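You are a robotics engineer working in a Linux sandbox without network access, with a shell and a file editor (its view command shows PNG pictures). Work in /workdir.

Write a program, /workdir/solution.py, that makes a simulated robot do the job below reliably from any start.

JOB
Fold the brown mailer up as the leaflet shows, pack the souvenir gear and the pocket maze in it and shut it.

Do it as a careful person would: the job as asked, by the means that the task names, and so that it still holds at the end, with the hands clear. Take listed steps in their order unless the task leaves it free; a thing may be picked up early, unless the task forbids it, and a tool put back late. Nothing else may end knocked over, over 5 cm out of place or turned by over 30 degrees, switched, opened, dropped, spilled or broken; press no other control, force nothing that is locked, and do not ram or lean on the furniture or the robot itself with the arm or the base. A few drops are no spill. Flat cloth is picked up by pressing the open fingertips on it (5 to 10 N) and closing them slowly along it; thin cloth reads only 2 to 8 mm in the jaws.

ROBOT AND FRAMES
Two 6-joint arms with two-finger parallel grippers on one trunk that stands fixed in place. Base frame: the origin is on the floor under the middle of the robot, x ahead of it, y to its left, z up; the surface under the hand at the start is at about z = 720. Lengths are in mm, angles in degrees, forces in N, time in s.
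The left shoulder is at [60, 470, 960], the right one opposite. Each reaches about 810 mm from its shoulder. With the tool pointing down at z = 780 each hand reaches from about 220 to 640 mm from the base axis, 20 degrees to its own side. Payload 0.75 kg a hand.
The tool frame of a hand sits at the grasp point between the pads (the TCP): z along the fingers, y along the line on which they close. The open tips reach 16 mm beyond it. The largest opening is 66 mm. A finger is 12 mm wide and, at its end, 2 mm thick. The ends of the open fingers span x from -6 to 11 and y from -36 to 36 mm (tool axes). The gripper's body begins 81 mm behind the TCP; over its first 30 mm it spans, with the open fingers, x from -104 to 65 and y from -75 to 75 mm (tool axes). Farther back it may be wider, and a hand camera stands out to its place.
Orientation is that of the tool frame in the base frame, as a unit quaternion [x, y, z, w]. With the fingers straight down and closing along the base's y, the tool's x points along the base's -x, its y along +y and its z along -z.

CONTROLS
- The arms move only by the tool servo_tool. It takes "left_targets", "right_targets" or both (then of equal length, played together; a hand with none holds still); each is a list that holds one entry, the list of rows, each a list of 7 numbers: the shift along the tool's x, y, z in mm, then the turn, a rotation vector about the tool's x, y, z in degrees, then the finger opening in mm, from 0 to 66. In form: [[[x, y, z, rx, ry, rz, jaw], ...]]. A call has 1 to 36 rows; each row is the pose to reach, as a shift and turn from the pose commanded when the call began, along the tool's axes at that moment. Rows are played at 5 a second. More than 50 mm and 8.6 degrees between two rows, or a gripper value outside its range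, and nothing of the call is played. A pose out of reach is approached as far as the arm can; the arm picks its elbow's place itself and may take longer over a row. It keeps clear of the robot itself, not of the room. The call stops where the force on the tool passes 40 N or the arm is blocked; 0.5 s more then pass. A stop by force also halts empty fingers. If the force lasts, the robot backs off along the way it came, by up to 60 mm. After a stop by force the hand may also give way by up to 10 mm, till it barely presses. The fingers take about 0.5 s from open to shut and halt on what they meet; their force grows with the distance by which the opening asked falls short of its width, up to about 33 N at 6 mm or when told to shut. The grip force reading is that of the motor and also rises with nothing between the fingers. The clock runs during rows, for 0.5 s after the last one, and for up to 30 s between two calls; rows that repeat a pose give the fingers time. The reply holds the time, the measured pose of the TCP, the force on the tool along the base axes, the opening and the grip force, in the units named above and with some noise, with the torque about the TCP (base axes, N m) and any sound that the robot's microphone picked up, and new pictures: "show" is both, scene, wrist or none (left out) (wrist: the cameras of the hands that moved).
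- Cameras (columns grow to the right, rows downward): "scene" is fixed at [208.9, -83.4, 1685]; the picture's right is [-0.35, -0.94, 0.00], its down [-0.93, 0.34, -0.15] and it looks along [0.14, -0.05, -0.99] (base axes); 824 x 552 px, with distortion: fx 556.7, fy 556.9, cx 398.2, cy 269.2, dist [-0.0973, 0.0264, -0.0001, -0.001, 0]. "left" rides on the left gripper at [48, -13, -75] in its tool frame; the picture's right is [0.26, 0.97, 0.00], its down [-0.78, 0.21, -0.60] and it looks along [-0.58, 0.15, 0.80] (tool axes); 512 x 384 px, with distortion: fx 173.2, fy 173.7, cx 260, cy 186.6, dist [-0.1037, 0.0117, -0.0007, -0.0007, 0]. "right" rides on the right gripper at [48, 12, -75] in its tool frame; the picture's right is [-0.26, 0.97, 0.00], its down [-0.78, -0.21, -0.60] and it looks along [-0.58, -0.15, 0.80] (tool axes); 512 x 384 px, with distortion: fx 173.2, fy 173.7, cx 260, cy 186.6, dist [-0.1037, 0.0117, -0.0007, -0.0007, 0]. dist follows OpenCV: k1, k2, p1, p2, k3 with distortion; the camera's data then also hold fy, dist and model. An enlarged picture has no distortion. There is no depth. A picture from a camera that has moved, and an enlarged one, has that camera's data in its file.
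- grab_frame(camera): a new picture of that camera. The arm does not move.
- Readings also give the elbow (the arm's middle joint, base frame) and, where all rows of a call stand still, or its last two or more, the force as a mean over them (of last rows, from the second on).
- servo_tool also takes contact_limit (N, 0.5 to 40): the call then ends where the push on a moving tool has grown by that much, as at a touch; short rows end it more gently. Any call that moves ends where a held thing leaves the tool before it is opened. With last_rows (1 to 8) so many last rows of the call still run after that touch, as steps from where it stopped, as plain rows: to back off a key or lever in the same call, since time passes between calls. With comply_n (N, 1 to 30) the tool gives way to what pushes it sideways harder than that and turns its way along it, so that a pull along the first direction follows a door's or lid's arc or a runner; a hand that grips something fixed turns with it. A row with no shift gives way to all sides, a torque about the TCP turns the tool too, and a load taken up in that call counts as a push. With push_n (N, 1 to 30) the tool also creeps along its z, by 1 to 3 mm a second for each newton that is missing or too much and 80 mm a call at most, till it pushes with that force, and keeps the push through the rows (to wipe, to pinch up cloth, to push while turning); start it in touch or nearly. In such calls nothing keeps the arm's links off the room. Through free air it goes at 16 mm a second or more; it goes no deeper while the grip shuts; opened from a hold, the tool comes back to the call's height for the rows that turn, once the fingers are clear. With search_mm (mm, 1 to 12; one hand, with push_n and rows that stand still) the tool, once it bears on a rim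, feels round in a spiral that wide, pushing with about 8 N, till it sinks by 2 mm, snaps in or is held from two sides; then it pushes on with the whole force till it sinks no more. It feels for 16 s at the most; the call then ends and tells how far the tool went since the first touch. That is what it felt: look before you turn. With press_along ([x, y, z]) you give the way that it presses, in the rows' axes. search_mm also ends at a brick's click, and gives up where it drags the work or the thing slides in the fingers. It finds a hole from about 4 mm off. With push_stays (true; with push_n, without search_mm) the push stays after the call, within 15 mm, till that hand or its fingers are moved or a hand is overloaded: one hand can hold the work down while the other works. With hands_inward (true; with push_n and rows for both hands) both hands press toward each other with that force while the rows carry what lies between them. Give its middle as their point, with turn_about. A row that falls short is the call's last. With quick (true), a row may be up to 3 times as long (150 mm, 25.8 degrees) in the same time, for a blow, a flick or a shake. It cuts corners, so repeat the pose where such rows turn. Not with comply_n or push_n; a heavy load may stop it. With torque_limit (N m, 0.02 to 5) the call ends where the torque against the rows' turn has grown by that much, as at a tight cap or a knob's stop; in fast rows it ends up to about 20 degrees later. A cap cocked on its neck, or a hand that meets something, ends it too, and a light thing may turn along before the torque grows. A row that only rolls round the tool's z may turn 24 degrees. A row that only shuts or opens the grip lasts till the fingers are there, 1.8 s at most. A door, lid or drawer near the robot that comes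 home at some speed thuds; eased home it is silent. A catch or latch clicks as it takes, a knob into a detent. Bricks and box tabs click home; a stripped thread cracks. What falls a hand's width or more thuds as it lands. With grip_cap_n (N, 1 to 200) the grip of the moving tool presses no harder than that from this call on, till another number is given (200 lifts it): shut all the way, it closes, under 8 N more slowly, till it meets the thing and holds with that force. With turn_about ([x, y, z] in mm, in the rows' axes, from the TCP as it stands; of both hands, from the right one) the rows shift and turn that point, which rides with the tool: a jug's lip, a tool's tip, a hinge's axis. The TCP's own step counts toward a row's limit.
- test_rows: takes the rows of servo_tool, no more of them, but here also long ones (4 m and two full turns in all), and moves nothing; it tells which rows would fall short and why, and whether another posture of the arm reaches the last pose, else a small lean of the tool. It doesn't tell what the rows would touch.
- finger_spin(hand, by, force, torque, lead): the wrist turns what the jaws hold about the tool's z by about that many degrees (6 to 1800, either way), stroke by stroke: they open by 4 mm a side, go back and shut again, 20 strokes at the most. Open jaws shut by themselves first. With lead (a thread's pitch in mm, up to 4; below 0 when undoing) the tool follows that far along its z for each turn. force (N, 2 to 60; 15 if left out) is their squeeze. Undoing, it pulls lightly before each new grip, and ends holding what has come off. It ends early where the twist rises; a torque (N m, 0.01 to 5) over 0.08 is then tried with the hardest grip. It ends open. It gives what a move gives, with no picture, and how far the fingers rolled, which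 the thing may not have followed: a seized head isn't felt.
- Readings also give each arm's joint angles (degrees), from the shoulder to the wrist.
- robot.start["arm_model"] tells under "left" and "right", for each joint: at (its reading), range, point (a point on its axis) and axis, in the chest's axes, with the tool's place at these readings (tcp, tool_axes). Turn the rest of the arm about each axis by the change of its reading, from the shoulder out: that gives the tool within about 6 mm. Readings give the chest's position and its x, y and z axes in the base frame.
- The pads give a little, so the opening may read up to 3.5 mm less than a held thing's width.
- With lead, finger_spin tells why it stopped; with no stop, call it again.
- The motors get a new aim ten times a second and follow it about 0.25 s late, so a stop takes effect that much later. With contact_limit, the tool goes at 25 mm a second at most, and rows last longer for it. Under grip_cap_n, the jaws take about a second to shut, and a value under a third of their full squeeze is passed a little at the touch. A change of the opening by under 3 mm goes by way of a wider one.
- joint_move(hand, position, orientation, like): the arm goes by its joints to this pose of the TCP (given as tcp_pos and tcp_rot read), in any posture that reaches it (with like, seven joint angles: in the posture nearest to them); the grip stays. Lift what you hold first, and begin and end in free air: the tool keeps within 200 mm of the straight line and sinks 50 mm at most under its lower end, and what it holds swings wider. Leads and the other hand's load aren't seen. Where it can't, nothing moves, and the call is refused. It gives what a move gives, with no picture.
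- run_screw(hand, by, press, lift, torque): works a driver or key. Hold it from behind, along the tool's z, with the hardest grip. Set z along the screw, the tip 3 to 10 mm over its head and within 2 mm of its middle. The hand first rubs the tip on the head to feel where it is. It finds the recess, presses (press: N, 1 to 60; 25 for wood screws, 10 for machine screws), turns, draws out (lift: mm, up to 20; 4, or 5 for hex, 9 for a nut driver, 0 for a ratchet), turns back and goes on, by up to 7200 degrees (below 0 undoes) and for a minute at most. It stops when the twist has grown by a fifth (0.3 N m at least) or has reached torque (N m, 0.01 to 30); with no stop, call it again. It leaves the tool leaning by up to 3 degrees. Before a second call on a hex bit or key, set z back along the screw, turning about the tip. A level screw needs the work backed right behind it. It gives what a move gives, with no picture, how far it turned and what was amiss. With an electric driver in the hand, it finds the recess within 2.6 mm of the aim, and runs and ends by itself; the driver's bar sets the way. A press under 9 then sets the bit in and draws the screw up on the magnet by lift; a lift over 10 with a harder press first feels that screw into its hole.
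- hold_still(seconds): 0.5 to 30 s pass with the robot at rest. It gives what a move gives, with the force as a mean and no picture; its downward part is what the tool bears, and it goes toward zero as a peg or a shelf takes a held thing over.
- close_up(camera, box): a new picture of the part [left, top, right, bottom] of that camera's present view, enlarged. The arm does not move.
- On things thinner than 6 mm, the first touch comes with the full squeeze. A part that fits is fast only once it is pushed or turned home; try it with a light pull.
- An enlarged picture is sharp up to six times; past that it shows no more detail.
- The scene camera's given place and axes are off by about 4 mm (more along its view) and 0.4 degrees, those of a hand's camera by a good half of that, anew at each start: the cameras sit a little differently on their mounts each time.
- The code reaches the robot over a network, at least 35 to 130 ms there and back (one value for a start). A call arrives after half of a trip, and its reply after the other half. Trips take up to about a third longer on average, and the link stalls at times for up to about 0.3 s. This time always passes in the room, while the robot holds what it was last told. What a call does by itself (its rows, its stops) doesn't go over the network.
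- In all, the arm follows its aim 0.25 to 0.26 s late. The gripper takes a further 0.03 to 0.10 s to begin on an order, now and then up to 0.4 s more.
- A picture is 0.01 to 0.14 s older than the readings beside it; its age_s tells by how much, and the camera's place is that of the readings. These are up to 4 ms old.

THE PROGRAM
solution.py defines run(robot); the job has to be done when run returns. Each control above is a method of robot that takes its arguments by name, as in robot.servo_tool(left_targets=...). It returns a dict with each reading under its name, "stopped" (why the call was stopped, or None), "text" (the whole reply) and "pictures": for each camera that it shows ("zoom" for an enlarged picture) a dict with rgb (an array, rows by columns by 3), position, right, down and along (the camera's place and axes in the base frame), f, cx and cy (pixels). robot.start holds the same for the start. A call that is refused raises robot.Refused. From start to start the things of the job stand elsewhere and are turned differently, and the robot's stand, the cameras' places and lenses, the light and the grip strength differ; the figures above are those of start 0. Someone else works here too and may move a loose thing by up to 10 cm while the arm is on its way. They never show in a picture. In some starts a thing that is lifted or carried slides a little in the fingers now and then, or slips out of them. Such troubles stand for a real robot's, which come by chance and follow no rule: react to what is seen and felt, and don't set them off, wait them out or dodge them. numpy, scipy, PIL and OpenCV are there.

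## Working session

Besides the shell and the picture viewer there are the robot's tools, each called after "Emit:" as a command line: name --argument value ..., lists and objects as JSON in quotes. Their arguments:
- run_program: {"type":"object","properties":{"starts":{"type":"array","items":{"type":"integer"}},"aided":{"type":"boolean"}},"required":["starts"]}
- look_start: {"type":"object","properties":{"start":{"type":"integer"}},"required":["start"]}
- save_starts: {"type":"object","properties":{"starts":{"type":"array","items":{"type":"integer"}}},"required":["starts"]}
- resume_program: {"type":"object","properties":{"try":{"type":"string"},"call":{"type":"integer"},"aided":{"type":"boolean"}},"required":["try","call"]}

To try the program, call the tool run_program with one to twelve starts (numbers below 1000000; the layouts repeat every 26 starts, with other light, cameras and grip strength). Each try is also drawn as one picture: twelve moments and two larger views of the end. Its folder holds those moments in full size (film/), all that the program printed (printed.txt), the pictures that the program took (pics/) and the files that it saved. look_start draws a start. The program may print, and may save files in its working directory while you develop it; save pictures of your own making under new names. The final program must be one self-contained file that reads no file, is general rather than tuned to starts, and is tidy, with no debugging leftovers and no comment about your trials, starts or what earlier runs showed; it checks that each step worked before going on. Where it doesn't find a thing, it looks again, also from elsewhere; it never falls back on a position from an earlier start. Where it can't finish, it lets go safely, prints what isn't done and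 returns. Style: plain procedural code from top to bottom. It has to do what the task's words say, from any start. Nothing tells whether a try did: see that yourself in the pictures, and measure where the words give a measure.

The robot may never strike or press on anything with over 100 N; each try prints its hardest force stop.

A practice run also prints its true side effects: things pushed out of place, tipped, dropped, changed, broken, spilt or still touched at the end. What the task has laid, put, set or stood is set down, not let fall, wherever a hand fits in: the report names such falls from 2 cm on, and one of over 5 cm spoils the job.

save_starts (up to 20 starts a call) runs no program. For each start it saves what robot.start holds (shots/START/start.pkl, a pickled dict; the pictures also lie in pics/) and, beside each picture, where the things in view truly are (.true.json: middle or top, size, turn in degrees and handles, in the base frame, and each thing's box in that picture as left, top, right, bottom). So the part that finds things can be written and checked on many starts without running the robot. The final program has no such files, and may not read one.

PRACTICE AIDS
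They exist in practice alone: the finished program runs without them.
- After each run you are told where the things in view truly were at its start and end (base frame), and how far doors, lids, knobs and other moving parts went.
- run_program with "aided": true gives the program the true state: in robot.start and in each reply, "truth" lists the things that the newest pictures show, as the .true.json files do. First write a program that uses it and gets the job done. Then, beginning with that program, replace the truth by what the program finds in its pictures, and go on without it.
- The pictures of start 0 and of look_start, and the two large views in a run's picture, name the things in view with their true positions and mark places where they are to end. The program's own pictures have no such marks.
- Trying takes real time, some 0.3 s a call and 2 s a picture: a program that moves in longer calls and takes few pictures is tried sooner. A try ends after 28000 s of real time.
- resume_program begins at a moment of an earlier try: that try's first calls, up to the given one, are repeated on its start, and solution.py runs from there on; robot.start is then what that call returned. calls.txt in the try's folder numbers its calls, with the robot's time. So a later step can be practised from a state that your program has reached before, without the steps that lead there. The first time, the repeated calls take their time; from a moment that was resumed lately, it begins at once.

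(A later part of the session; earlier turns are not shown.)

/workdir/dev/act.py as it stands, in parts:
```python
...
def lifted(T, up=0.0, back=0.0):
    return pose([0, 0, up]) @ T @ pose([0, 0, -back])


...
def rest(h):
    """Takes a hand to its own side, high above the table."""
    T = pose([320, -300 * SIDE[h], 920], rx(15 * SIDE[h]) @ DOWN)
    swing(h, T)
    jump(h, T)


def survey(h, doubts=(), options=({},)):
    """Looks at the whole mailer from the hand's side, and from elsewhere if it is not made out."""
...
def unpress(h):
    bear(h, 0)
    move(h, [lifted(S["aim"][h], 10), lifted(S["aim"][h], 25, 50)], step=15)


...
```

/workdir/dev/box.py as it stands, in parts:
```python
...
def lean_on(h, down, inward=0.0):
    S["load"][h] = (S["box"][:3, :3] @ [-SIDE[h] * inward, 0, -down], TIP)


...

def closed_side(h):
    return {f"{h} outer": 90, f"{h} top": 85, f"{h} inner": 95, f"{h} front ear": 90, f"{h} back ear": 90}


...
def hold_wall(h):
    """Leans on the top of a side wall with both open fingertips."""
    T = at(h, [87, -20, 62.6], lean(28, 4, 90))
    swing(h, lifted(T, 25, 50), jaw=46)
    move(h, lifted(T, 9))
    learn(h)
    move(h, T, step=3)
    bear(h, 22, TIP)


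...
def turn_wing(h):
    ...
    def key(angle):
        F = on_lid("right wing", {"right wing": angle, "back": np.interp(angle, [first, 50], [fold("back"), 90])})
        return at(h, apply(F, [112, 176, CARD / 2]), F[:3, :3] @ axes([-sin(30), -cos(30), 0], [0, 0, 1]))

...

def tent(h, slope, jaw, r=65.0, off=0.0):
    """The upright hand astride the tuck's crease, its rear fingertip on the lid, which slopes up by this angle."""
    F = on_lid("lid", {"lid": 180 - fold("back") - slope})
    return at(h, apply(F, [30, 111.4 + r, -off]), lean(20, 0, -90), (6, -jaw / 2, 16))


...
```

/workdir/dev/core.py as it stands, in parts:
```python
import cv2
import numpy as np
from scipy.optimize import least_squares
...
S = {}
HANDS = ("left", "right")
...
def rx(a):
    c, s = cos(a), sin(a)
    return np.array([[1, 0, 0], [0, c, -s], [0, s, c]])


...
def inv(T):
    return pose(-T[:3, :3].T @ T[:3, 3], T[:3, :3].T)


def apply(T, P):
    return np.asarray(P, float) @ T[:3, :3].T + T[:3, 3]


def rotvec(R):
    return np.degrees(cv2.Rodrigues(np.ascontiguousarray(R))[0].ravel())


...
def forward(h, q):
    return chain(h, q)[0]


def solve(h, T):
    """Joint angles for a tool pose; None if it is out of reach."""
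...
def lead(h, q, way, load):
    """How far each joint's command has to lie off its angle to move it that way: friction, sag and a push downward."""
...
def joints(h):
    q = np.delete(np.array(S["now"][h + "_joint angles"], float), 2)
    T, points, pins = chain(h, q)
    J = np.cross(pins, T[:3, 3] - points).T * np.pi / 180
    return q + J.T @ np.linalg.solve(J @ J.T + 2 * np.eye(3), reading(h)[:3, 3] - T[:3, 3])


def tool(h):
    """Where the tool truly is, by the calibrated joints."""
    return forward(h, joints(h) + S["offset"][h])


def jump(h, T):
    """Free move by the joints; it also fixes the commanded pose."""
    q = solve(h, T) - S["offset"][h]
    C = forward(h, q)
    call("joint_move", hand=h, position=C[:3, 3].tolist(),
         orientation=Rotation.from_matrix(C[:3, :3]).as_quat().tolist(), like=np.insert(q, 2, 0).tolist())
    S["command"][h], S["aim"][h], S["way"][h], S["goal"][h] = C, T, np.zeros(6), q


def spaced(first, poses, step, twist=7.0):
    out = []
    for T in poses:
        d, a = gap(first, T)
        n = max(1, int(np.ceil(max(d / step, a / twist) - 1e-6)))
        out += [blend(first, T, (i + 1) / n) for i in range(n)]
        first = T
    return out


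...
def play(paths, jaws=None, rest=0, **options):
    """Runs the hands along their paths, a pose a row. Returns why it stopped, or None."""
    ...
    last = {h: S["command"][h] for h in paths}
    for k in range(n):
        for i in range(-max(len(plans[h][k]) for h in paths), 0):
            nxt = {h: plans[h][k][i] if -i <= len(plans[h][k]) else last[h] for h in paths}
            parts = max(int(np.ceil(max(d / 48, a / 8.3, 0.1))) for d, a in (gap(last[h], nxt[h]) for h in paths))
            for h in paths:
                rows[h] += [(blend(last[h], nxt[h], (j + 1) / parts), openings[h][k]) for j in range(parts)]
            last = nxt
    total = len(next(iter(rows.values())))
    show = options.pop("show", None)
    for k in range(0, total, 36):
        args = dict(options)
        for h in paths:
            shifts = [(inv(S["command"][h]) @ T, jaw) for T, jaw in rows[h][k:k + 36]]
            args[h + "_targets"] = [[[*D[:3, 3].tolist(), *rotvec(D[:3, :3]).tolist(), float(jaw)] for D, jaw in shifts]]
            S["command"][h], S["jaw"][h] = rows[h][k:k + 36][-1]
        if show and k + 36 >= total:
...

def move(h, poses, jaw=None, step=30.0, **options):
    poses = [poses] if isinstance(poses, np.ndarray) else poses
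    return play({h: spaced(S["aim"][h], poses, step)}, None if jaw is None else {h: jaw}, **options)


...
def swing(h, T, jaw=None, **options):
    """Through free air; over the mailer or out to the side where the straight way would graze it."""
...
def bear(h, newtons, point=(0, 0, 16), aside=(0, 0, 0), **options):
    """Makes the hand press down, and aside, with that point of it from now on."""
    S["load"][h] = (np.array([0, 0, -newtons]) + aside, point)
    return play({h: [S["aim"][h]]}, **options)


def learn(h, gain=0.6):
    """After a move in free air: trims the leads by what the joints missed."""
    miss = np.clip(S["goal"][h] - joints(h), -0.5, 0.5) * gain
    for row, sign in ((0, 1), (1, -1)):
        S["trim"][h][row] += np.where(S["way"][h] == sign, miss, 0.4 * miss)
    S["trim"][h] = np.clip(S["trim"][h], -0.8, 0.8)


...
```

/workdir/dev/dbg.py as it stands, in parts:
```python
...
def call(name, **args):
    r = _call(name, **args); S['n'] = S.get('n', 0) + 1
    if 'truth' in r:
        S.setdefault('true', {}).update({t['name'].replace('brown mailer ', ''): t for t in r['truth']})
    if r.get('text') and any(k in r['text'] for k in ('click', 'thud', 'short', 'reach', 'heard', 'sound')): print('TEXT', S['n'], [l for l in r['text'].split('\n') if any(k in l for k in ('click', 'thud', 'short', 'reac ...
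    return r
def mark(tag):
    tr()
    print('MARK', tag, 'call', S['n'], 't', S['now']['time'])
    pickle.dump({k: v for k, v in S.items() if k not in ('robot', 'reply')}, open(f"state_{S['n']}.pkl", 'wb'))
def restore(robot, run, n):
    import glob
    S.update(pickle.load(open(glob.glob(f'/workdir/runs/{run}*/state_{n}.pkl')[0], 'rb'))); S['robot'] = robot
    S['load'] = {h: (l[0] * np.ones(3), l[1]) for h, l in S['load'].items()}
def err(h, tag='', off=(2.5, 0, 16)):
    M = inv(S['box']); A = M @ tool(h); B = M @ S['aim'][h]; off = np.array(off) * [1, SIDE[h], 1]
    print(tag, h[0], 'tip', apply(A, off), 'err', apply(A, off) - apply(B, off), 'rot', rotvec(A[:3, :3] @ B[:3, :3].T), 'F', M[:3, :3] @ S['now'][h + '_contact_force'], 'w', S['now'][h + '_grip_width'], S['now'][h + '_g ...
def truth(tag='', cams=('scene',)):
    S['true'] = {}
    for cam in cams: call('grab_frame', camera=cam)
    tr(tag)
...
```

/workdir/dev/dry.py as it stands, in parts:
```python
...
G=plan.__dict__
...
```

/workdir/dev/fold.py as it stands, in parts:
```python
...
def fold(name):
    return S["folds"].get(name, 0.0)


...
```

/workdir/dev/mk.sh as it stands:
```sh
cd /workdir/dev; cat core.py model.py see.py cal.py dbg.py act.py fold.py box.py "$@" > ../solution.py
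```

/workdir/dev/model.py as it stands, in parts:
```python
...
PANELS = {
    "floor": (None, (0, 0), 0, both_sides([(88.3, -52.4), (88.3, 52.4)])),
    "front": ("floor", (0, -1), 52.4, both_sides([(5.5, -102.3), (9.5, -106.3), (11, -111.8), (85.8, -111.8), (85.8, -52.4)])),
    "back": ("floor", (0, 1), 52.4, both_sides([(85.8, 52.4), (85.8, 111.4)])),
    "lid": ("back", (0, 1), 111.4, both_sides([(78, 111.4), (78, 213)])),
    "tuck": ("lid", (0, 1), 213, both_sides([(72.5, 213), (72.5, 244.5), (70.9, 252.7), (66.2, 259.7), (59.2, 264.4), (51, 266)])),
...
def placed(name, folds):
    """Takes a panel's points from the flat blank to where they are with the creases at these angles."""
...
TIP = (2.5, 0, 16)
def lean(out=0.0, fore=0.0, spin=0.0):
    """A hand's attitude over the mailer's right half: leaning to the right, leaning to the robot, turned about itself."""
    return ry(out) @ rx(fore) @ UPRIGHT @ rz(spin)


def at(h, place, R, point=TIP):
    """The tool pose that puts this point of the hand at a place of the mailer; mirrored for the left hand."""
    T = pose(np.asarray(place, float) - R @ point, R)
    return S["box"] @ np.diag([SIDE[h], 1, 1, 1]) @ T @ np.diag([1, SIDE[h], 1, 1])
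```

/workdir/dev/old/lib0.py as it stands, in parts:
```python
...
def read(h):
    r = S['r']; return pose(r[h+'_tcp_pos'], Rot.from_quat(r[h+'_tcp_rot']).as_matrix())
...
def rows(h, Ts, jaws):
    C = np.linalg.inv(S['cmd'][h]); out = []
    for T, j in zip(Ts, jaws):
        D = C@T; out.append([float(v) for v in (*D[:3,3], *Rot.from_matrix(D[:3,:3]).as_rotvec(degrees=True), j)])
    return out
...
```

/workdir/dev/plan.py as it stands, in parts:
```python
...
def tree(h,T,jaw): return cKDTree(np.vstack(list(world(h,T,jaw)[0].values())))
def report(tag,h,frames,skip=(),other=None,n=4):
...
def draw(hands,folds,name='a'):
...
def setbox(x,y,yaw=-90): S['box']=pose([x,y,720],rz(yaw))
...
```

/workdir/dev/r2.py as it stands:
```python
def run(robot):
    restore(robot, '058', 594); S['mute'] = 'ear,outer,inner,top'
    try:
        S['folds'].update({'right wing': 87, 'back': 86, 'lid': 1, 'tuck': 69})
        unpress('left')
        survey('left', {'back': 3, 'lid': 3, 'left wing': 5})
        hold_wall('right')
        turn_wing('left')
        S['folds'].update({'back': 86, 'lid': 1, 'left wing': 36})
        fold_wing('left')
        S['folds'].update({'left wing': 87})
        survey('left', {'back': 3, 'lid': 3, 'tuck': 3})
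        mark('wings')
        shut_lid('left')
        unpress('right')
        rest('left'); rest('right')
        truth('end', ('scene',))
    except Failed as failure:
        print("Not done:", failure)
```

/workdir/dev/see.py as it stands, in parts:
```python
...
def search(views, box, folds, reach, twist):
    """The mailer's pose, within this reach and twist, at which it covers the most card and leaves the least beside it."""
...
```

View /workdir/pics/b.png

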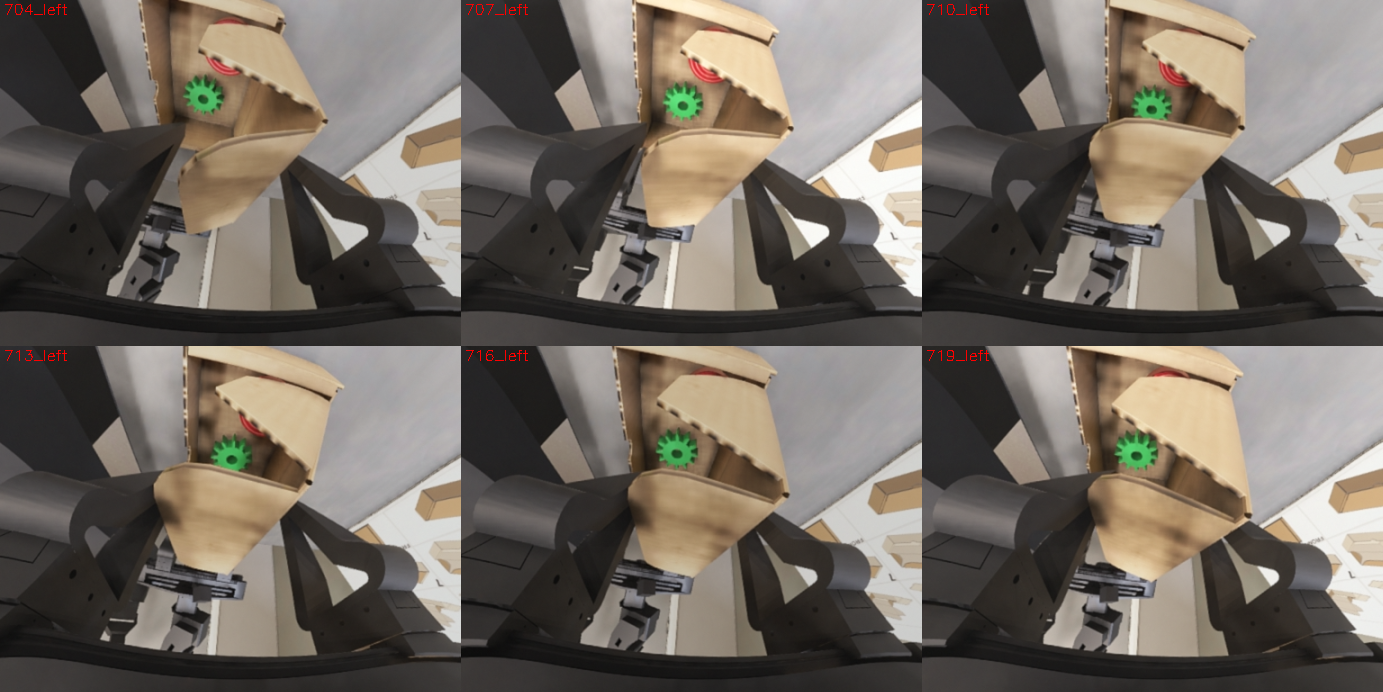

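View /workdir/pics/a.png

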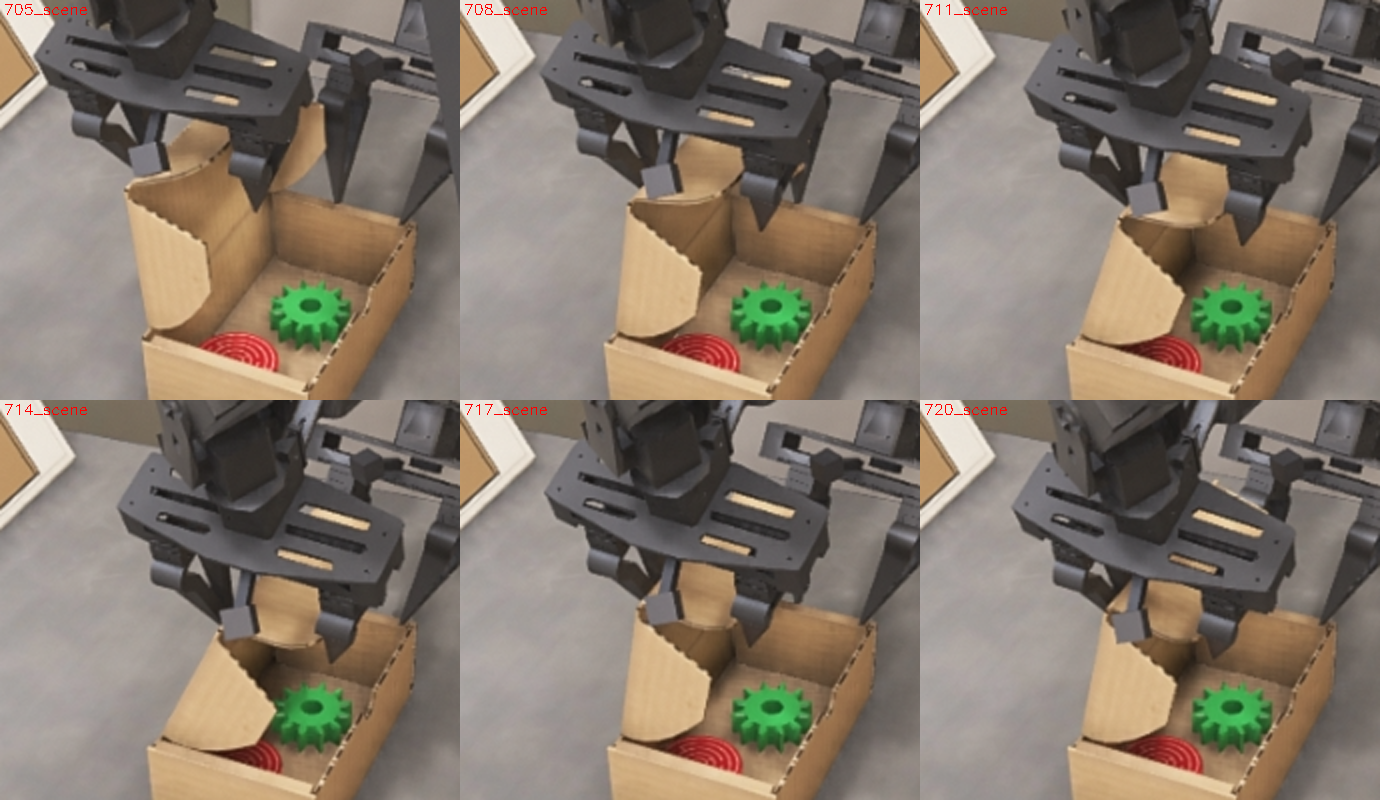

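```bash
cd /workdir/dev; python3 - <<'E'
s=open('box.py').read()
s=s.replace("T = at(h, [87, -20, 62.6], lean(28, 4, 90))","T = at(h, [89.5, -5, 62], lean(40, 4, 90))")
a=s.index("def tent")
s=s[:a]+'''def on_shutting(part, slope, tuck, r):
    """The place on the outside of the lid or the tuck flap, this far from its crease, with the lid sloping up by this angle."""
    return apply(placed(part, {"back": 90, "lid": 90 - slope, "tuck": tuck}), [15, PANELS[part][2] + r, 0])


def astride(h, slope, r, tuck=None):
    """The pose with the rear fingertip on the lid, and the opening; with an angle for the tuck flap, the front one is on that."""
    rear = on_shutting("lid", slope, 0, r)
    span = np.array([0, -66.0, 0]) if tuck is None else on_shutting("tuck", slope, tuck, 35) - rear
    jaw = np.linalg.norm(span)
    return at(h, rear, rx(np.degrees(np.arctan2(-span[2], -span[1]))) @ lean(8, 0, -90), (6, -jaw / 2, 16)), jaw


def lead_lid(h, stations):
    poses, jaws = zip(*(astride(h, *station) for station in stations))
    return play({h: poses}, {h: jaws}, rest=1)


def shut_lid(h):
    first = 180 - fold("back") - fold("lid")
    swing(h, lifted(astride(h, first + 12, 86)[0], 60), jaw=66)
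    move(h, astride(h, first + 12, 86)[0], step=15)
    learn(h)
    for slopes in (np.arange(first + 6, 70, -3), range(69, 55, -3), range(54, 44, -3), range(44, 35, -2)):
        lead_lid(h, [(a, 86) for a in slopes])
        truth("lowered", (h,)); err(h)  #D
    lead_lid(h, [(36, r) for r in (82, 78, 74)])
    lead_lid(h, [(36, 68, 62), (36, 65, 70)])
    truth("astride", (h, "scene")); err(h)  #D
    lead_lid(h, [(36, 65, tuck) for tuck in (79, 88, 96, 104, 111, 118)])
    truth("bent", (h, "scene")); err(h)  #D
    lead_lid(h, [(a, 65, 118) for a in range(34, 25, -2)])
    truth("in", (h, "scene")); err(h)  #D
    lead_lid(h, [(25, 65, 108), (24, 65, 98), (23, 66, 88), (22, 70), (20, 76)])
    truth("opened", (h, "scene")); err(h)  #D
    lead_lid(h, [(a, 76) for a in range(18, -3, -2)])
    truth("down", (h,)); err(h)  #D
    bear(h, 5)
    truth("shut", (h, "scene")); err(h)  #D
    call("hold_still", seconds=8)
    mark("pressed")  #D
    unpress(h)
'''
open('box.py','w').write(s)
E
cat > p12.py <<'E'
from dry import *
g=lambda n:G[n]
BOX={**g('closed_side')('left'),**g('closed_side')('right'),'front':90,'back':90,'lid':1,'tuck':69,'left wing':86,'right wing':86}
setbox(338,42)
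def holder(h): return at(h, [89.5, -5, 62], lean(40, 4, 90))
S['folds']=dict(BOX)
o=tree('right',holder('right'),46)
for h in HANDS: report('holder',h,[(holder(h),46,{**BOX,'lid':l,'tuck':69 if l<55 else 100}) for l in (-5,10,20,30,40,50,60,75,90)],skip=('outer','top','inner','ear'))
for st in ((100,86),(70,86),(50,86),(36,86),(36,74),(36,68,62),(36,65,70),(36,65,96),(36,65,118),(26,65,118),(25,65,108),(23,66,88),(22,70),(10,76),(-2,76)):
    T,j=g('astride')('left',*st)
    tk=st[2] if len(st)>2 and st[0]>30 else 69 if st[0]>30 else 118 if st[0]>25 else 100 if st[0]>5 else 88
    report(f'{st} j{j:.0f}','left',[(T,j,{**BOX,'lid':90-min(st[0],94),'tuck':tk})],other=o,n=4)
T,j=g('astride')('left',26,65,118)
draw([('left',T,j),('right',holder('right'),46)],{**BOX,'lid':64,'tuck':118})
E
python3 p12.py | sed -E 's/\[[- 0-9]+\] / /g' | cut -c1-170
```

```text
holder tip-left wing 2; tip-lid 7; finger-lid 15; finger-tuck 19; | q3 [126. 126.] q4 [92. 92.] q5min 28.0 q6 [44. 44.]
holder tip-right wing 2; tip-lid 7; finger-lid 15; finger-tuck 18; | q3 [113. 113.] q4 [85. 85.] q5min 22.0 q6 [61. 61.]
(100, 86) j66 tip-lid 9; finger-tuck 10; stretch 47; finger-left wing 49; | q3 [75. 75.] q4 [6. 6.] q5min 65.0 q6 [-41. -41.]
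(70, 86) j66 tip-lid 0; tip-tuck 7; finger-left wing 49; stretch 56; | q3 [84. 84.] q4 [5. 5.] q5min 60.0 q6 [-37. -37.]
(50, 86) j66 tip-lid 0; tip-tuck 7; finger-left wing 50; stretch 62; | q3 [90. 90.] q4 [5. 5.] q5min 56.0 q6 [-35. -35.]
(36, 86) j66 tip-lid 0; tip-tuck 13; finger-left wing 52; finger-platform 59; | q3 [93. 93.] q4 [5. 5.] q5min 53.0 q6 [-33. -33.]
(36, 74) j66 tip-lid 0; tip-tuck 9; tip-front 48; finger-left wing 51; | q3 [92. 92.] q4 [5. 5.] q5min 52.0 q6 [-34. -34.]
(36, 68, 62) j60 tip-lid 0; tip-tuck 0; tip-front 46; finger-left wing 52; | q3 [88. 88.] q4 [10. 10.] q5min 57.0 q6 [-39. -39.]
(36, 65, 70) j60 tip-lid 0; tip-tuck 0; tip-front 40; finger-left wing 51; | q3 [89. 89.] q4 [7. 7.] q5min 54.0 q6 [-37. -37.]
(36, 65, 96) j50 tip-lid 0; tip-tuck 0; tip-front 29; finger-left wing 49; | q3 [96. 96.] q4 [-8. -8.] q5min 44.0 q6 [-25. -25.]
(36, 65, 118) j39 tip-lid 0; tip-tuck 0; tip-front 27; rail-platform 40; | q3 [100. 100.] q4 [-25. -25.] q5min 38.0 q6 [-9. -9.]
(26, 65, 118) j39 tip-lid 0; tip-tuck 0; tip-front 12; rail-platform 20; | q3 [105. 105.] q4 [-47. -47.] q5min 36.0 q6 [14. 14.]
(25, 65, 108) j44 tip-lid 0; tip-tuck 0; tip-front 8; rail-platform 21; | q3 [104. 104.] q4 [-40. -40.] q5min 35.0 q6 [7. 7.]
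(23, 66, 88) j52 tip-lid 0; tip-tuck 7; tip-front 9; rail-platform 26; | q3 [102. 102.] q4 [-26. -26.] q5min 36.0 q6 [-5. -5.]
(22, 70) j66 tip-lid 0; tip-tuck 29; tip-front 36; d405-other 47; | q3 [93. 93.] q4 [5. 5.] q5min 50.0 q6 [-34. -34.]
(10, 76) j66 tip-lid 0; tip-tuck 24; tip-front 32; d405-other 37; | q3 [95. 95.] q4 [5. 5.] q5min 47.0 q6 [-33. -33.]
(-2, 76) j66 tip-lid 0; tip-tuck 24; d405-other 27; tip-front 28; | q3 [96. 96.] q4 [6. 6.] q5min 45.0 q6 [-33. -33.]
```

```bash
cd /workdir/dev; cat > r2.py <<'E'


def run(robot):
    restore(robot, '059', 627); S['mute'] = 'ear,outer,inner,front'
    try:
        S['folds'].update({'back': 86, 'lid': 1})
        unpress('right'); rest('left')
        survey('right', {'back': 3, 'lid': 3})
        hold_wall('right'); err('right')
        survey('left', {'back': 3, 'lid': 3})
        mark('held')
        shut_lid('left')
        truth('free', ('scene', 'left'))
        unpress('right')
        rest('left'); rest('right')
        truth('end', ('scene',))
    except Failed as failure:
        print("Not done:", failure)
E
sh mk.sh r2.py
```

```text
(no output)
```

Emit:
resume_program --try "059_start23" --call 627 --aided true

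```text
start 23: the program ran to its end; ended at 1264 s after 53 calls; force stops 0; side effects: none; picture: runs/060_start23/film.png
truly, at the start (base frame, mm): brown mailer middle [297.0, -27.0, 721.0], turned -95.0 degrees; souvenir gear middle [378.0, -250.0, 728.0], turned -75.0 degrees; brown mailer inside top [301.0, -27.0, 723.0], turned -95.0 degrees; pocket maze middle [591.0, -198.0, 728.0], turned 14.0 degrees; brown mailer left outer wall middle [308.0, 91.0, 721.0], turned to -0.0 degrees (shut 90.0, open 0.0); brown mailer left back ear middle [387.0, 73.0, 721.0], turned to 0.0 degrees (shut 90.0, open 0.0); brown mailer left wall top middle [311.0, 123.0, 721.0], turned to 0.0 degrees (shut 90.0, open 0.0); brown mailer left inner wall middle [314.0, 156.0, 721.0], turned to 0.0 degrees (shut 90.0, open 0.0); brown mailer back wall middle [379.0, -34.0, 721.0], turned to -0.0 degrees (shut 90.0, open 0.0); brown mailer left front ear middle [227.0, 88.0, 721.0], turned to -0.0 degrees (shut 90.0, open 0.0); brown mailer left lid wing middle [468.0, 56.0, 721.0], turned to 0.0 degrees (shut 90.0, open 0.0); brown mailer front wall middle [216.0, -19.0, 721.0], turned to 0.0 degrees (shut 90.0, open 0.0); brown mailer lid middle [459.0, -42.0, 721.0], turned to -0.0 degrees (shut 90.0, open 0.0); brown mailer right lid wing middle [450.0, -140.0, 721.0], turned to 0.0 degrees (shut 90.0, open 0.0); brown mailer right back ear middle [367.0, -142.0, 721.0], turned to 0.0 degrees (shut 90.0, open 0.0); brown mailer right inner wall middle [280.0, -209.0, 721.0], turned to 0.0 degrees (shut 90.0, open 0.0)
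truly, at the end (base frame, mm): brown mailer middle [335.0, 45.0, 721.0], turned -89.0 degrees; souvenir gear middle [331.0, 19.0, 731.0], turned -54.0 degrees; brown mailer left lid wing middle [330.0, 123.0, 791.0], turned to 88.1 degrees (shut 90.0, open 0.0); brown mailer left wall top middle [333.0, 130.0, 781.0], turned to 82.8 degrees (shut 90.0, open 0.0); brown mailer left outer wall middle [333.0, 134.0, 751.0], turned to 89.6 degrees (shut 90.0, open 0.0); brown mailer left inner wall middle [333.0, 127.0, 752.0], turned to 96.4 degrees (shut 90.0, open 0.0); purple plug middle [400.0, 468.0, 728.0], turned -90.0 degrees; brown mailer tuck flap middle [277.0, 44.0, 827.0], turned to 55.5 degrees (shut 90.0, open 0.0); brown mailer lid middle [343.0, 45.0, 809.0], turned to 55.4 degrees (shut 90.0, open 0.0); brown mailer right wall top middle [336.0, -40.0, 780.0], turned to 93.1 degrees (shut 90.0, open 0.0); brown mailer right lid wing middle [332.0, -32.0, 791.0], turned to 88.1 degrees (shut 90.0, open 0.0); brown mailer right outer wall middle [336.0, -43.0, 751.0], turned to 89.6 degrees (shut 90.0, open 0.0); brown mailer front wall middle [283.0, 44.0, 751.0], turned to 91.1 degrees (shut 90.0, open 0.0); brown mailer back wall middle [386.0, 46.0, 751.0], turned to 91.3 degrees (shut 90.0, open 0.0)
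truly, parts that move: brown mailer left outer wall turns from 90 (shut) to 0 (open) degrees: -0 at the start, -0 to 90 on the way, 89.6 at the end; brown mailer left back ear turns from 90 (shut) to 0 (open) degrees: 0 at the start, 0 to 89.5 on the way, 89.5 at the end; brown mailer left wall top turns from 90 (shut) to 0 (open) degrees: 0 at the start, 0 to 82.8 on the way, 82.8 at the end; brown mailer left inner wall turns from 90 (shut) to 0 (open) degrees: 0 at the start, 0 to 96.5 on the way, 96.4 at the end; brown mailer back wall turns from 90 (shut) to 0 (open) degrees: -0 at the start, -0 to 91.3 on the way, 91.3 at the end; brown mailer left front ear turns from 90 (shut) to 0 (open) degrees: -0 at the start, -0 to 89.5 on the way, 89.5 at the end; brown mailer left lid wing turns from 90 (shut) to 0 (open) degrees: 0 at the start, 0 to 146.8 on the way, 88.1 at the end; brown mailer front wall turns from 90 (shut) to 0 (open) degrees: 0 at the start, 0 to 91.1 on the way, 91.1 at the end
.6 moved [-7.  -0.3] b=83.0 l=6.5
survey TRUTH [339.0, 42.0, 721.0] -93.0 0 bw=86.4 llw=85.1 lwt=82.8 rlw=85.8 rwt=93.2 tf=68.2
 TRUTH None None None 
MARK held call 640 t 1209.3
detour left [10, 20] 20
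lowered TRUTH [338.0, 43.0, 722.0] -92.0 0 bw=91.3 llw=85.1 lwt=82.8 l=14.0 rlw=85.8 rwt=93.2 tf=68.1
 l tip [-13.7  -0.9 143.7] err [-2.2  4.4  0.6] rot [ 0.4 -0.1  0.3] F [ 6.6  9.2 -1. ] w 65.7 0.0
lowered TRUTH [337.0, 43.0, 721.0] -91.0 0 bw=91.3 llw=85.1 lwt=82.8 l=28.2 rlw=85.8 rwt=93.2 tf=68.1
 l tip [-13.2 -21.5 135.7] err [-1.6  4.9  2.2] rot [ 0.6 -0.3  0.3] F [8.1 9.1 0.7] w 65.7 0.1
lowered TRUTH [336.0, 44.0, 721.0] -90.0 0 bw=91.3 llw=87.5 lwt=82.8 l=39.6 rlw=88.3 rwt=93.2 tf=68.1
 l tip [-12.3 -36.5 125.5] err [-0.7  4.   3.2] rot [ 0.3 -0.3  0.7] F [6.8 8.3 0.3] w 65.7 0.1
lowered TRUTH [336.0, 44.0, 721.0] -90.0 0 bw=91.3 llw=88.0 lwt=82.8 l=49.8 rlw=88.7 rwt=93.2 tf=68.1
 l tip [-11.5 -46.5 114.5] err [0.  3.  2.3] rot [ 0.3 -0.5  0.3] F [0.9 2.1 5.4] w 65.7 0.1
astride TRUTH [335.0, 44.0, 721.0] -90.0 0 bw=91.3 llw=87.9 lwt=82.8 l=46.8 rlw=88.7 rwt=93.2 tf=76.6
 l tip [ -9.7 -28.1 107.2] err [1.8 1.4 6.3] rot [ 0.4 -0.7 -0.2] F [6.1 4.7 0.1] w 60.0 0.5
bent TRUTH [335.0, 44.0, 721.0] -90.0 0 bw=91.3 llw=87.9 lwt=82.8 l=49.2 rlw=88.7 rwt=93.2 tf=116.4
 l tip [ -8.6 -19.6  96.3] err [ 2.9 -1.7  3.5] rot [-0.  -0.6 -0. ] F [ 6.7  3.1 -0.8] w 41.6 0.2
in TRUTH [335.0, 44.0, 721.0] -90.0 0 llw=88.2 lwt=82.8 l=59.1 rlw=88.8 rwt=93.2 tf=122.7
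 l tip [ -9.2 -22.4  83. ] err [2.3 0.1 2.9] rot [ 0.2 -0.5 -0.2] F [ 1.7 -0.6  6.2] w 39.8 3.1
opened TRUTH [334.0, 45.0, 721.0] -89.0 0 bw=91.3 llw=88.3 lwt=82.8 l=61.2 rlw=88.8 rwt=93.1 tf=70.2
 l tip [-10.3 -45.4  94. ] err [1.2 6.2 6.2] rot [ 1.  -0.7  0.2] F [ 5.9  6.5 -0.5] w 66.0 0.5
down TRUTH [334.0, 45.0, 721.0] -89.0 0 bw=91.3 llw=88.8 lwt=82.8 l=85.3 rlw=89.0 rwt=93.1 tf=51.2
 l tip [ -9.4 -53.7  66.3] err [2.1 2.9 7.1] rot [ 0.7 -0.9  0.3] F [-2.5 -0.2 12.3] w 65.3 0.0
shut TRUTH [334.0, 45.0, 721.0] -89.0 0 bw=91.3 llw=88.8 lwt=82.8 l=85.9 rlw=89.0 rwt=93.1 tf=45.3
 l tip [ -9.5 -53.9  65.5] err [2.  2.7 6.2] rot [ 0.9 -0.8  0.1] F [-4.   0.8 16.2] w 65.6 0.1
 TRUTH [334.0, 45.0, 721.0] -89.0 0 bw=91.3 llw=88.8 lwt=82.8 l=86.4 rlw=89.0 rwt=93.1 tf=42.4
MARK pressed call 669 t 1247.3
free TRUTH [334.0, 45.0, 721.0] -89.0 0 bw=91.3 llw=88.1 lwt=82.8 l=55.5 rlw=88.8 rwt=93.1 tf=55.5
detour left [2, 11] 11
end TRUTH [335.0, 45.0, 721.0] -89.0 0 llw=88.1 lwt=82.8 l=55.4 rlw=88.1 rwt=93.1 tf=55.5
```

```bash
cd /workdir/dev
python3 - <<'E'
s=open('box.py').read()
s=s.replace('''    lead_lid(h, [(36, r) for r in (82, 78, 74)])
''','''    lean_on(h, 3)
    lead_lid(h, [(36, r) for r in (82, 78, 74)])
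''')
s=s.replace('''    lead_lid(h, [(a, 65, 118) for a in range(34, 25, -2)])
    truth("in", (h, "scene")); err(h)  #D
    lead_lid(h, [(25, 65, 108), (24, 65, 98), (23, 66, 88), (22, 70), (20, 76)])
''','''    lead_lid(h, [(a, 65, 118) for a in range(34, 25, -2)] + [(24, 65, 116), (22, 65, 112)])
    truth("in", (h, "scene")); err(h)  #D
    lead_lid(h, [(21, 65, 104), (21, 65, 96)])
    truth("in", (h, "scene")); err(h)  #D
    lead_lid(h, [(20, 65, 86), (19, 65, 74), (18, 68)])
''')
s=s.replace("lead_lid(h, [(a, 76) for a in range(18, -3, -2)])","lead_lid(h, [(a, min(88 - a, 80)) for a in range(16, -3, -2)])")
s=s.replace('''    bear(h, 5)
    truth("shut"''','''    bear(h, 8)
    truth("shut"''')
open('box.py','w').write(s)
E
cat > r2.py <<'E'


def run(robot):
    restore(robot, '060', 640); S['mute'] = 'ear,outer,inner,front,top'
    try:
        shut_lid('left')
        truth('free', ('scene', 'left'))
        unpress('right')
        rest('left'); rest('right')
        truth('end', ('scene',))
        call('hold_still', seconds=20)
        truth('end', ('scene',))
    except Failed as failure:
        print("Not done:", failure)
E
sh mk.sh r2.py
```

```text
(no output)
```

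Emit:
resume_program --try "060_start23" --call 640 --aided true

```text
start 23: the program ran to its end; ended at 1284 s after 45 calls; force stops 0; side effects: none; picture: runs/061_start23/film.png
truly, at the start (base frame, mm): brown mailer middle [297.0, -27.0, 721.0], turned -95.0 degrees; souvenir gear middle [378.0, -250.0, 728.0], turned -75.0 degrees; brown mailer inside top [301.0, -27.0, 723.0], turned -95.0 degrees; pocket maze middle [591.0, -198.0, 728.0], turned 14.0 degrees; brown mailer left outer wall middle [308.0, 91.0, 721.0], turned to -0.0 degrees (shut 90.0, open 0.0); brown mailer left back ear middle [387.0, 73.0, 721.0], turned to 0.0 degrees (shut 90.0, open 0.0); brown mailer left wall top middle [311.0, 123.0, 721.0], turned to 0.0 degrees (shut 90.0, open 0.0); brown mailer left inner wall middle [314.0, 156.0, 721.0], turned to 0.0 degrees (shut 90.0, open 0.0); brown mailer back wall middle [379.0, -34.0, 721.0], turned to -0.0 degrees (shut 90.0, open 0.0); brown mailer left front ear middle [227.0, 88.0, 721.0], turned to -0.0 degrees (shut 90.0, open 0.0); brown mailer left lid wing middle [468.0, 56.0, 721.0], turned to 0.0 degrees (shut 90.0, open 0.0); brown mailer front wall middle [216.0, -19.0, 721.0], turned to 0.0 degrees (shut 90.0, open 0.0); brown mailer lid middle [459.0, -42.0, 721.0], turned to -0.0 degrees (shut 90.0, open 0.0); brown mailer right lid wing middle [450.0, -140.0, 721.0], turned to 0.0 degrees (shut 90.0, open 0.0); brown mailer right back ear middle [367.0, -142.0, 721.0], turned to 0.0 degrees (shut 90.0, open 0.0); brown mailer right inner wall middle [280.0, -209.0, 721.0], turned to 0.0 degrees (shut 90.0, open 0.0)
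truly, at the end (base frame, mm): brown mailer middle [318.0, 49.0, 721.0], turned -90.0 degrees; souvenir gear middle [319.0, 22.0, 731.0], turned -55.0 degrees; brown mailer left lid wing middle [315.0, 127.0, 793.0], turned to 88.0 degrees (shut 90.0, open 0.0); brown mailer left wall top middle [318.0, 134.0, 781.0], turned to 82.8 degrees (shut 90.0, open 0.0); brown mailer left outer wall middle [318.0, 138.0, 751.0], turned to 89.6 degrees (shut 90.0, open 0.0); brown mailer left inner wall middle [318.0, 131.0, 752.0], turned to 96.5 degrees (shut 90.0, open 0.0); brown mailer left front ear middle [289.0, 134.0, 749.0], turned to 89.5 degrees (shut 90.0, open 0.0); brown mailer tuck flap middle [263.0, 49.0, 830.0], turned to 56.5 degrees (shut 90.0, open 0.0); brown mailer lid middle [328.0, 49.0, 810.0], turned to 53.1 degrees (shut 90.0, open 0.0); brown mailer right wall top middle [319.0, -36.0, 780.0], turned to 93.1 degrees (shut 90.0, open 0.0); brown mailer right lid wing middle [315.0, -29.0, 793.0], turned to 88.0 degrees (shut 90.0, open 0.0); brown mailer back wall middle [370.0, 49.0, 751.0], turned to 91.3 degrees (shut 90.0, open 0.0); brown mailer front wall middle [266.0, 49.0, 751.0], turned to 90.3 degrees (shut 90.0, open 0.0); brown mailer right outer wall middle [319.0, -39.0, 751.0], turned to 89.5 degrees (shut 90.0, open 0.0)
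truly, parts that move: brown mailer left outer wall turns from 90 (shut) to 0 (open) degrees: -0 at the start, -0 to 89.6 on the way, 89.6 at the end; brown mailer left back ear turns from 90 (shut) to 0 (open) degrees: 0 at the start, 0 to 0 on the way, 0 at the end; brown mailer left wall top turns from 90 (shut) to 0 (open) degrees: 0 at the start, 0 to 82.8 on the way, 82.8 at the end; brown mailer left inner wall turns from 90 (shut) to 0 (open) degrees: 0 at the start, 0 to 96.5 on the way, 96.5 at the end; brown mailer back wall turns from 90 (shut) to 0 (open) degrees: -0 at the start, -0 to 91.3 on the way, 91.3 at the end; brown mailer left front ear turns from 90 (shut) to 0 (open) degrees: -0 at the start, -0 to 89.5 on the way, 89.5 at the end; brown mailer left lid wing turns from 90 (shut) to 0 (open) degrees: 0 at the start, 0 to 88.8 on the way, 88 at the end; brown mailer front wall turns from 90 (shut) to 0 (open) degrees: 0 at the start, 0 to 90.3 on the way, 90.3 at the end
detour left [10, 20] 20
lowered TRUTH [337.0, 43.0, 722.0] -91.0 0 bw=91.3 llw=85.1 l=13.6 rlw=85.8 tf=68.1
 l tip [-13.1  -1.5 144.3] err [-1.6  3.7  1.2] rot [0.5 0.  0.6] F [ 7.9  9.8 -2.1] w 65.7 0.0
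lowered TRUTH [336.0, 44.0, 721.0] -91.0 0 bw=91.3 llw=85.1 l=27.5 rlw=85.8 tf=68.1
 l tip [-12.7 -21.7 136.5] err [-1.2  4.8  3. ] rot [ 0.5 -0.3  0.5] F [6.4 8.2 0. ] w 65.7 0.1
lowered TRUTH [336.0, 44.0, 721.0] -91.0 0 bw=91.3 llw=87.5 l=39.7 rlw=88.3 tf=68.1
 l tip [-11.7 -36.7 125.9] err [-0.2  3.9  3.6] rot [ 0.5 -0.4  0.3] F [ 7.2  8.6 -0.2] w 65.7 0.1
lowered TRUTH [336.0, 44.0, 721.0] -91.0 0 bw=91.3 llw=88.0 l=49.6 rlw=88.7 tf=68.1
 l tip [-10.8 -46.4 115.2] err [0.7 3.  3. ] rot [ 0.4 -0.4  0. ] F [1.4 2.7 4.4] w 65.7 0.0
astride TRUTH [336.0, 44.0, 721.0] -90.0 0 llw=87.9 l=49.6 rlw=88.8 tf=74.1
 l tip [-10.1 -29.  104.6] err [1.4 0.4 3.7] rot [ 0.1 -0.5  0.3] F [4.9 4.4 0.4] w 60.3 0.6
bent TRUTH [336.0, 44.0, 721.0] -90.0 0 llw=88.1 l=53.6 rlw=88.8 tf=118.4
 l tip [ -9.7 -20.3  92.5] err [ 1.8 -2.4 -0.3] rot [ 0.1 -0.1 -0.4] F [ 8.9  3.7 -1.4] w 38.8 2.7
stopped: stopped in row 1 (left hand): the held thing left the tool; the commanded pose is now the measured one
in TRUTH [336.0, 44.0, 721.0] -90.0 0 bw=91.3 llw=88.0 l=53.3 rlw=88.8 tf=117.8
 l tip [ -9.7 -20.8  92.4] err [0. 0. 0.] rot [0. 0. 0.] F [3.5 2.6 1.4] w 40.8 3.3
in TRUTH [337.0, 44.0, 721.0] -91.0 0 llw=88.2 l=58.6 rlw=88.6 tf=103.6
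 l tip [ -7.  -27.8  84.2] err [4.6 2.7 9.9] rot [ 0.8 -1.1 -0.1] F [-0.4 -0.2 -2.5] w 50.5 1.7
opened TRUTH [333.0, 46.0, 721.0] -90.0 0 llw=88.2 l=60.5 rlw=88.3 tf=68.9
 l tip [ -7.5 -40.4  91.6] err [4.1 4.5 8.7] rot [ 1.  -1.  -0.1] F [-6.9 -4.2  2.6] w 66.1 1.0
down TRUTH [322.0, 49.0, 721.0] -90.0 0 llw=88.8 l=83.1 rlw=88.8 tf=66.5
 l tip [ -7.2 -58.2  68.6] err [4.3 2.4 9.5] rot [ 0.7 -1.1  0.1] F [1.2 0.6 5.8] w 65.6 0.0
shut TRUTH [322.0, 49.0, 721.0] -90.0 0 llw=88.8 l=84.6 rlw=88.8 tf=57.4
 l tip [ -7.5 -58.7  66.8] err [4.1 1.9 7.8] rot [ 0.7 -1.1 -0.2] F [-0.5 -0.9  9. ] w 65.8 0.0
 TRUTH [322.0, 49.0, 721.0] -90.0 0 llw=88.8 l=85.2 rlw=88.8 tf=52.8
MARK pressed call 672 t 1246.8
free TRUTH [318.0, 49.0, 721.0] -90.0 0 bw=91.3 llw=88.0 l=53.1 rlw=88.0 tf=56.5
detour left [6, 15] 15
end TRUTH [318.0, 49.0, 721.0] -90.0 0 bw=91.3 llw=88.0 l=53.1 rlw=88.0 tf=56.5
end TRUTH [318.0, 49.0, 721.0] -90.0 0 bw=91.3 llw=88.0 l=53.1 rlw=88.0 tf=56.5
```

```bash
cd /workdir/dev; grep -h "stopped" ../runs/*/printed.txt | sed -E 's/[0-9]+/N/g' | sort | uniq -c | sort -rn | head; python3 - <<'E'
s=open('core.py').read()
a=s.index("def jump("); b=s.index("def spaced(")
s=s[:a]+'''def fix_command(h, C):
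    """Gives the arm this commanded pose outright."""
    call("joint_move", hand=h, position=C[:3, 3].tolist(), orientation=Rotation.from_matrix(C[:3, :3]).as_quat().tolist(),
         like=np.insert(solve(h, C), 2, 0).tolist())
    S["command"][h] = C


def jump(h, T):
    """Free move by the joints, after which the commanded pose is known exactly."""
    q = solve(h, T) - S["offset"][h]
    fix_command(h, forward(h, q))
    S["aim"][h], S["way"][h], S["goal"][h] = T, np.zeros(6), q


def stay(h):
    """After a stop: the hand is to remain where it has got to, without pressing."""
    S["load"][h] = (np.zeros(3), TIP)
    S["aim"][h], S["way"][h], S["goal"][h] = tool(h), np.zeros(6), joints(h)
    fix_command(h, forward(h, joints(h) + lead(h, joints(h), np.zeros(6), S["load"][h])))


'''+s[b:]
a=s.index("    total = len(next(iter(rows.values())))"); b=s.index("def move(")
s=s[:a]+'''    done = 0
    while done < len(next(iter(rows.values()))):
        args = dict(options)
        for h in paths:
            shifts = [(inv(S["command"][h]) @ T, jaw) for T, jaw in rows[h][done:done + 36]]
            args[h + "_targets"] = [[[*D[:3, 3].tolist(), *rotvec(D[:3, :3]).tolist(), float(jaw)] for D, jaw in shifts]]
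            S["command"][h], S["jaw"][h] = rows[h][done:done + 36][-1]
        stopped = call("servo_tool", **args)["stopped"]
        if not stopped:
            done += 36
            continue
        print("stopped:", S["n"], stopped)  #D
        row = re.search(r"row (\\d+)", stopped)
        if not row or "left the tool" not in stopped:
            for h in paths:
                stay(h)
            return stopped
        done += min(int(row.group(1)), len(shifts))
        for h in paths:
            fix_command(h, rows[h][done - 1][0])
    return None


'''+s[b:]
s=s.replace("import cv2\n","import re\n\nimport cv2\n",1)
open('core.py','w').write(s)
E
sh mk.sh r2.py
```

```text
      5 STOP stopped in row N (left hand): the force on the tool passed its limit at N N (the readings are from after the stop); the commanded pose is now the measured one
      4 stopped: stopped in row N (right hand): the held thing left the tool; the commanded pose is now the measured one
      2 stopped: stopped in row N (left hand): the force on the tool passed its limit at N N (the readings are from after the stop); the commanded pose is now the measured one
      1 stopped: stopped in row N (right hand): the arm was blocked; the commanded pose is now the measured one
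      1 stopped: stopped in row N (left hand): the held thing left the tool; the commanded pose is now the measured one
```

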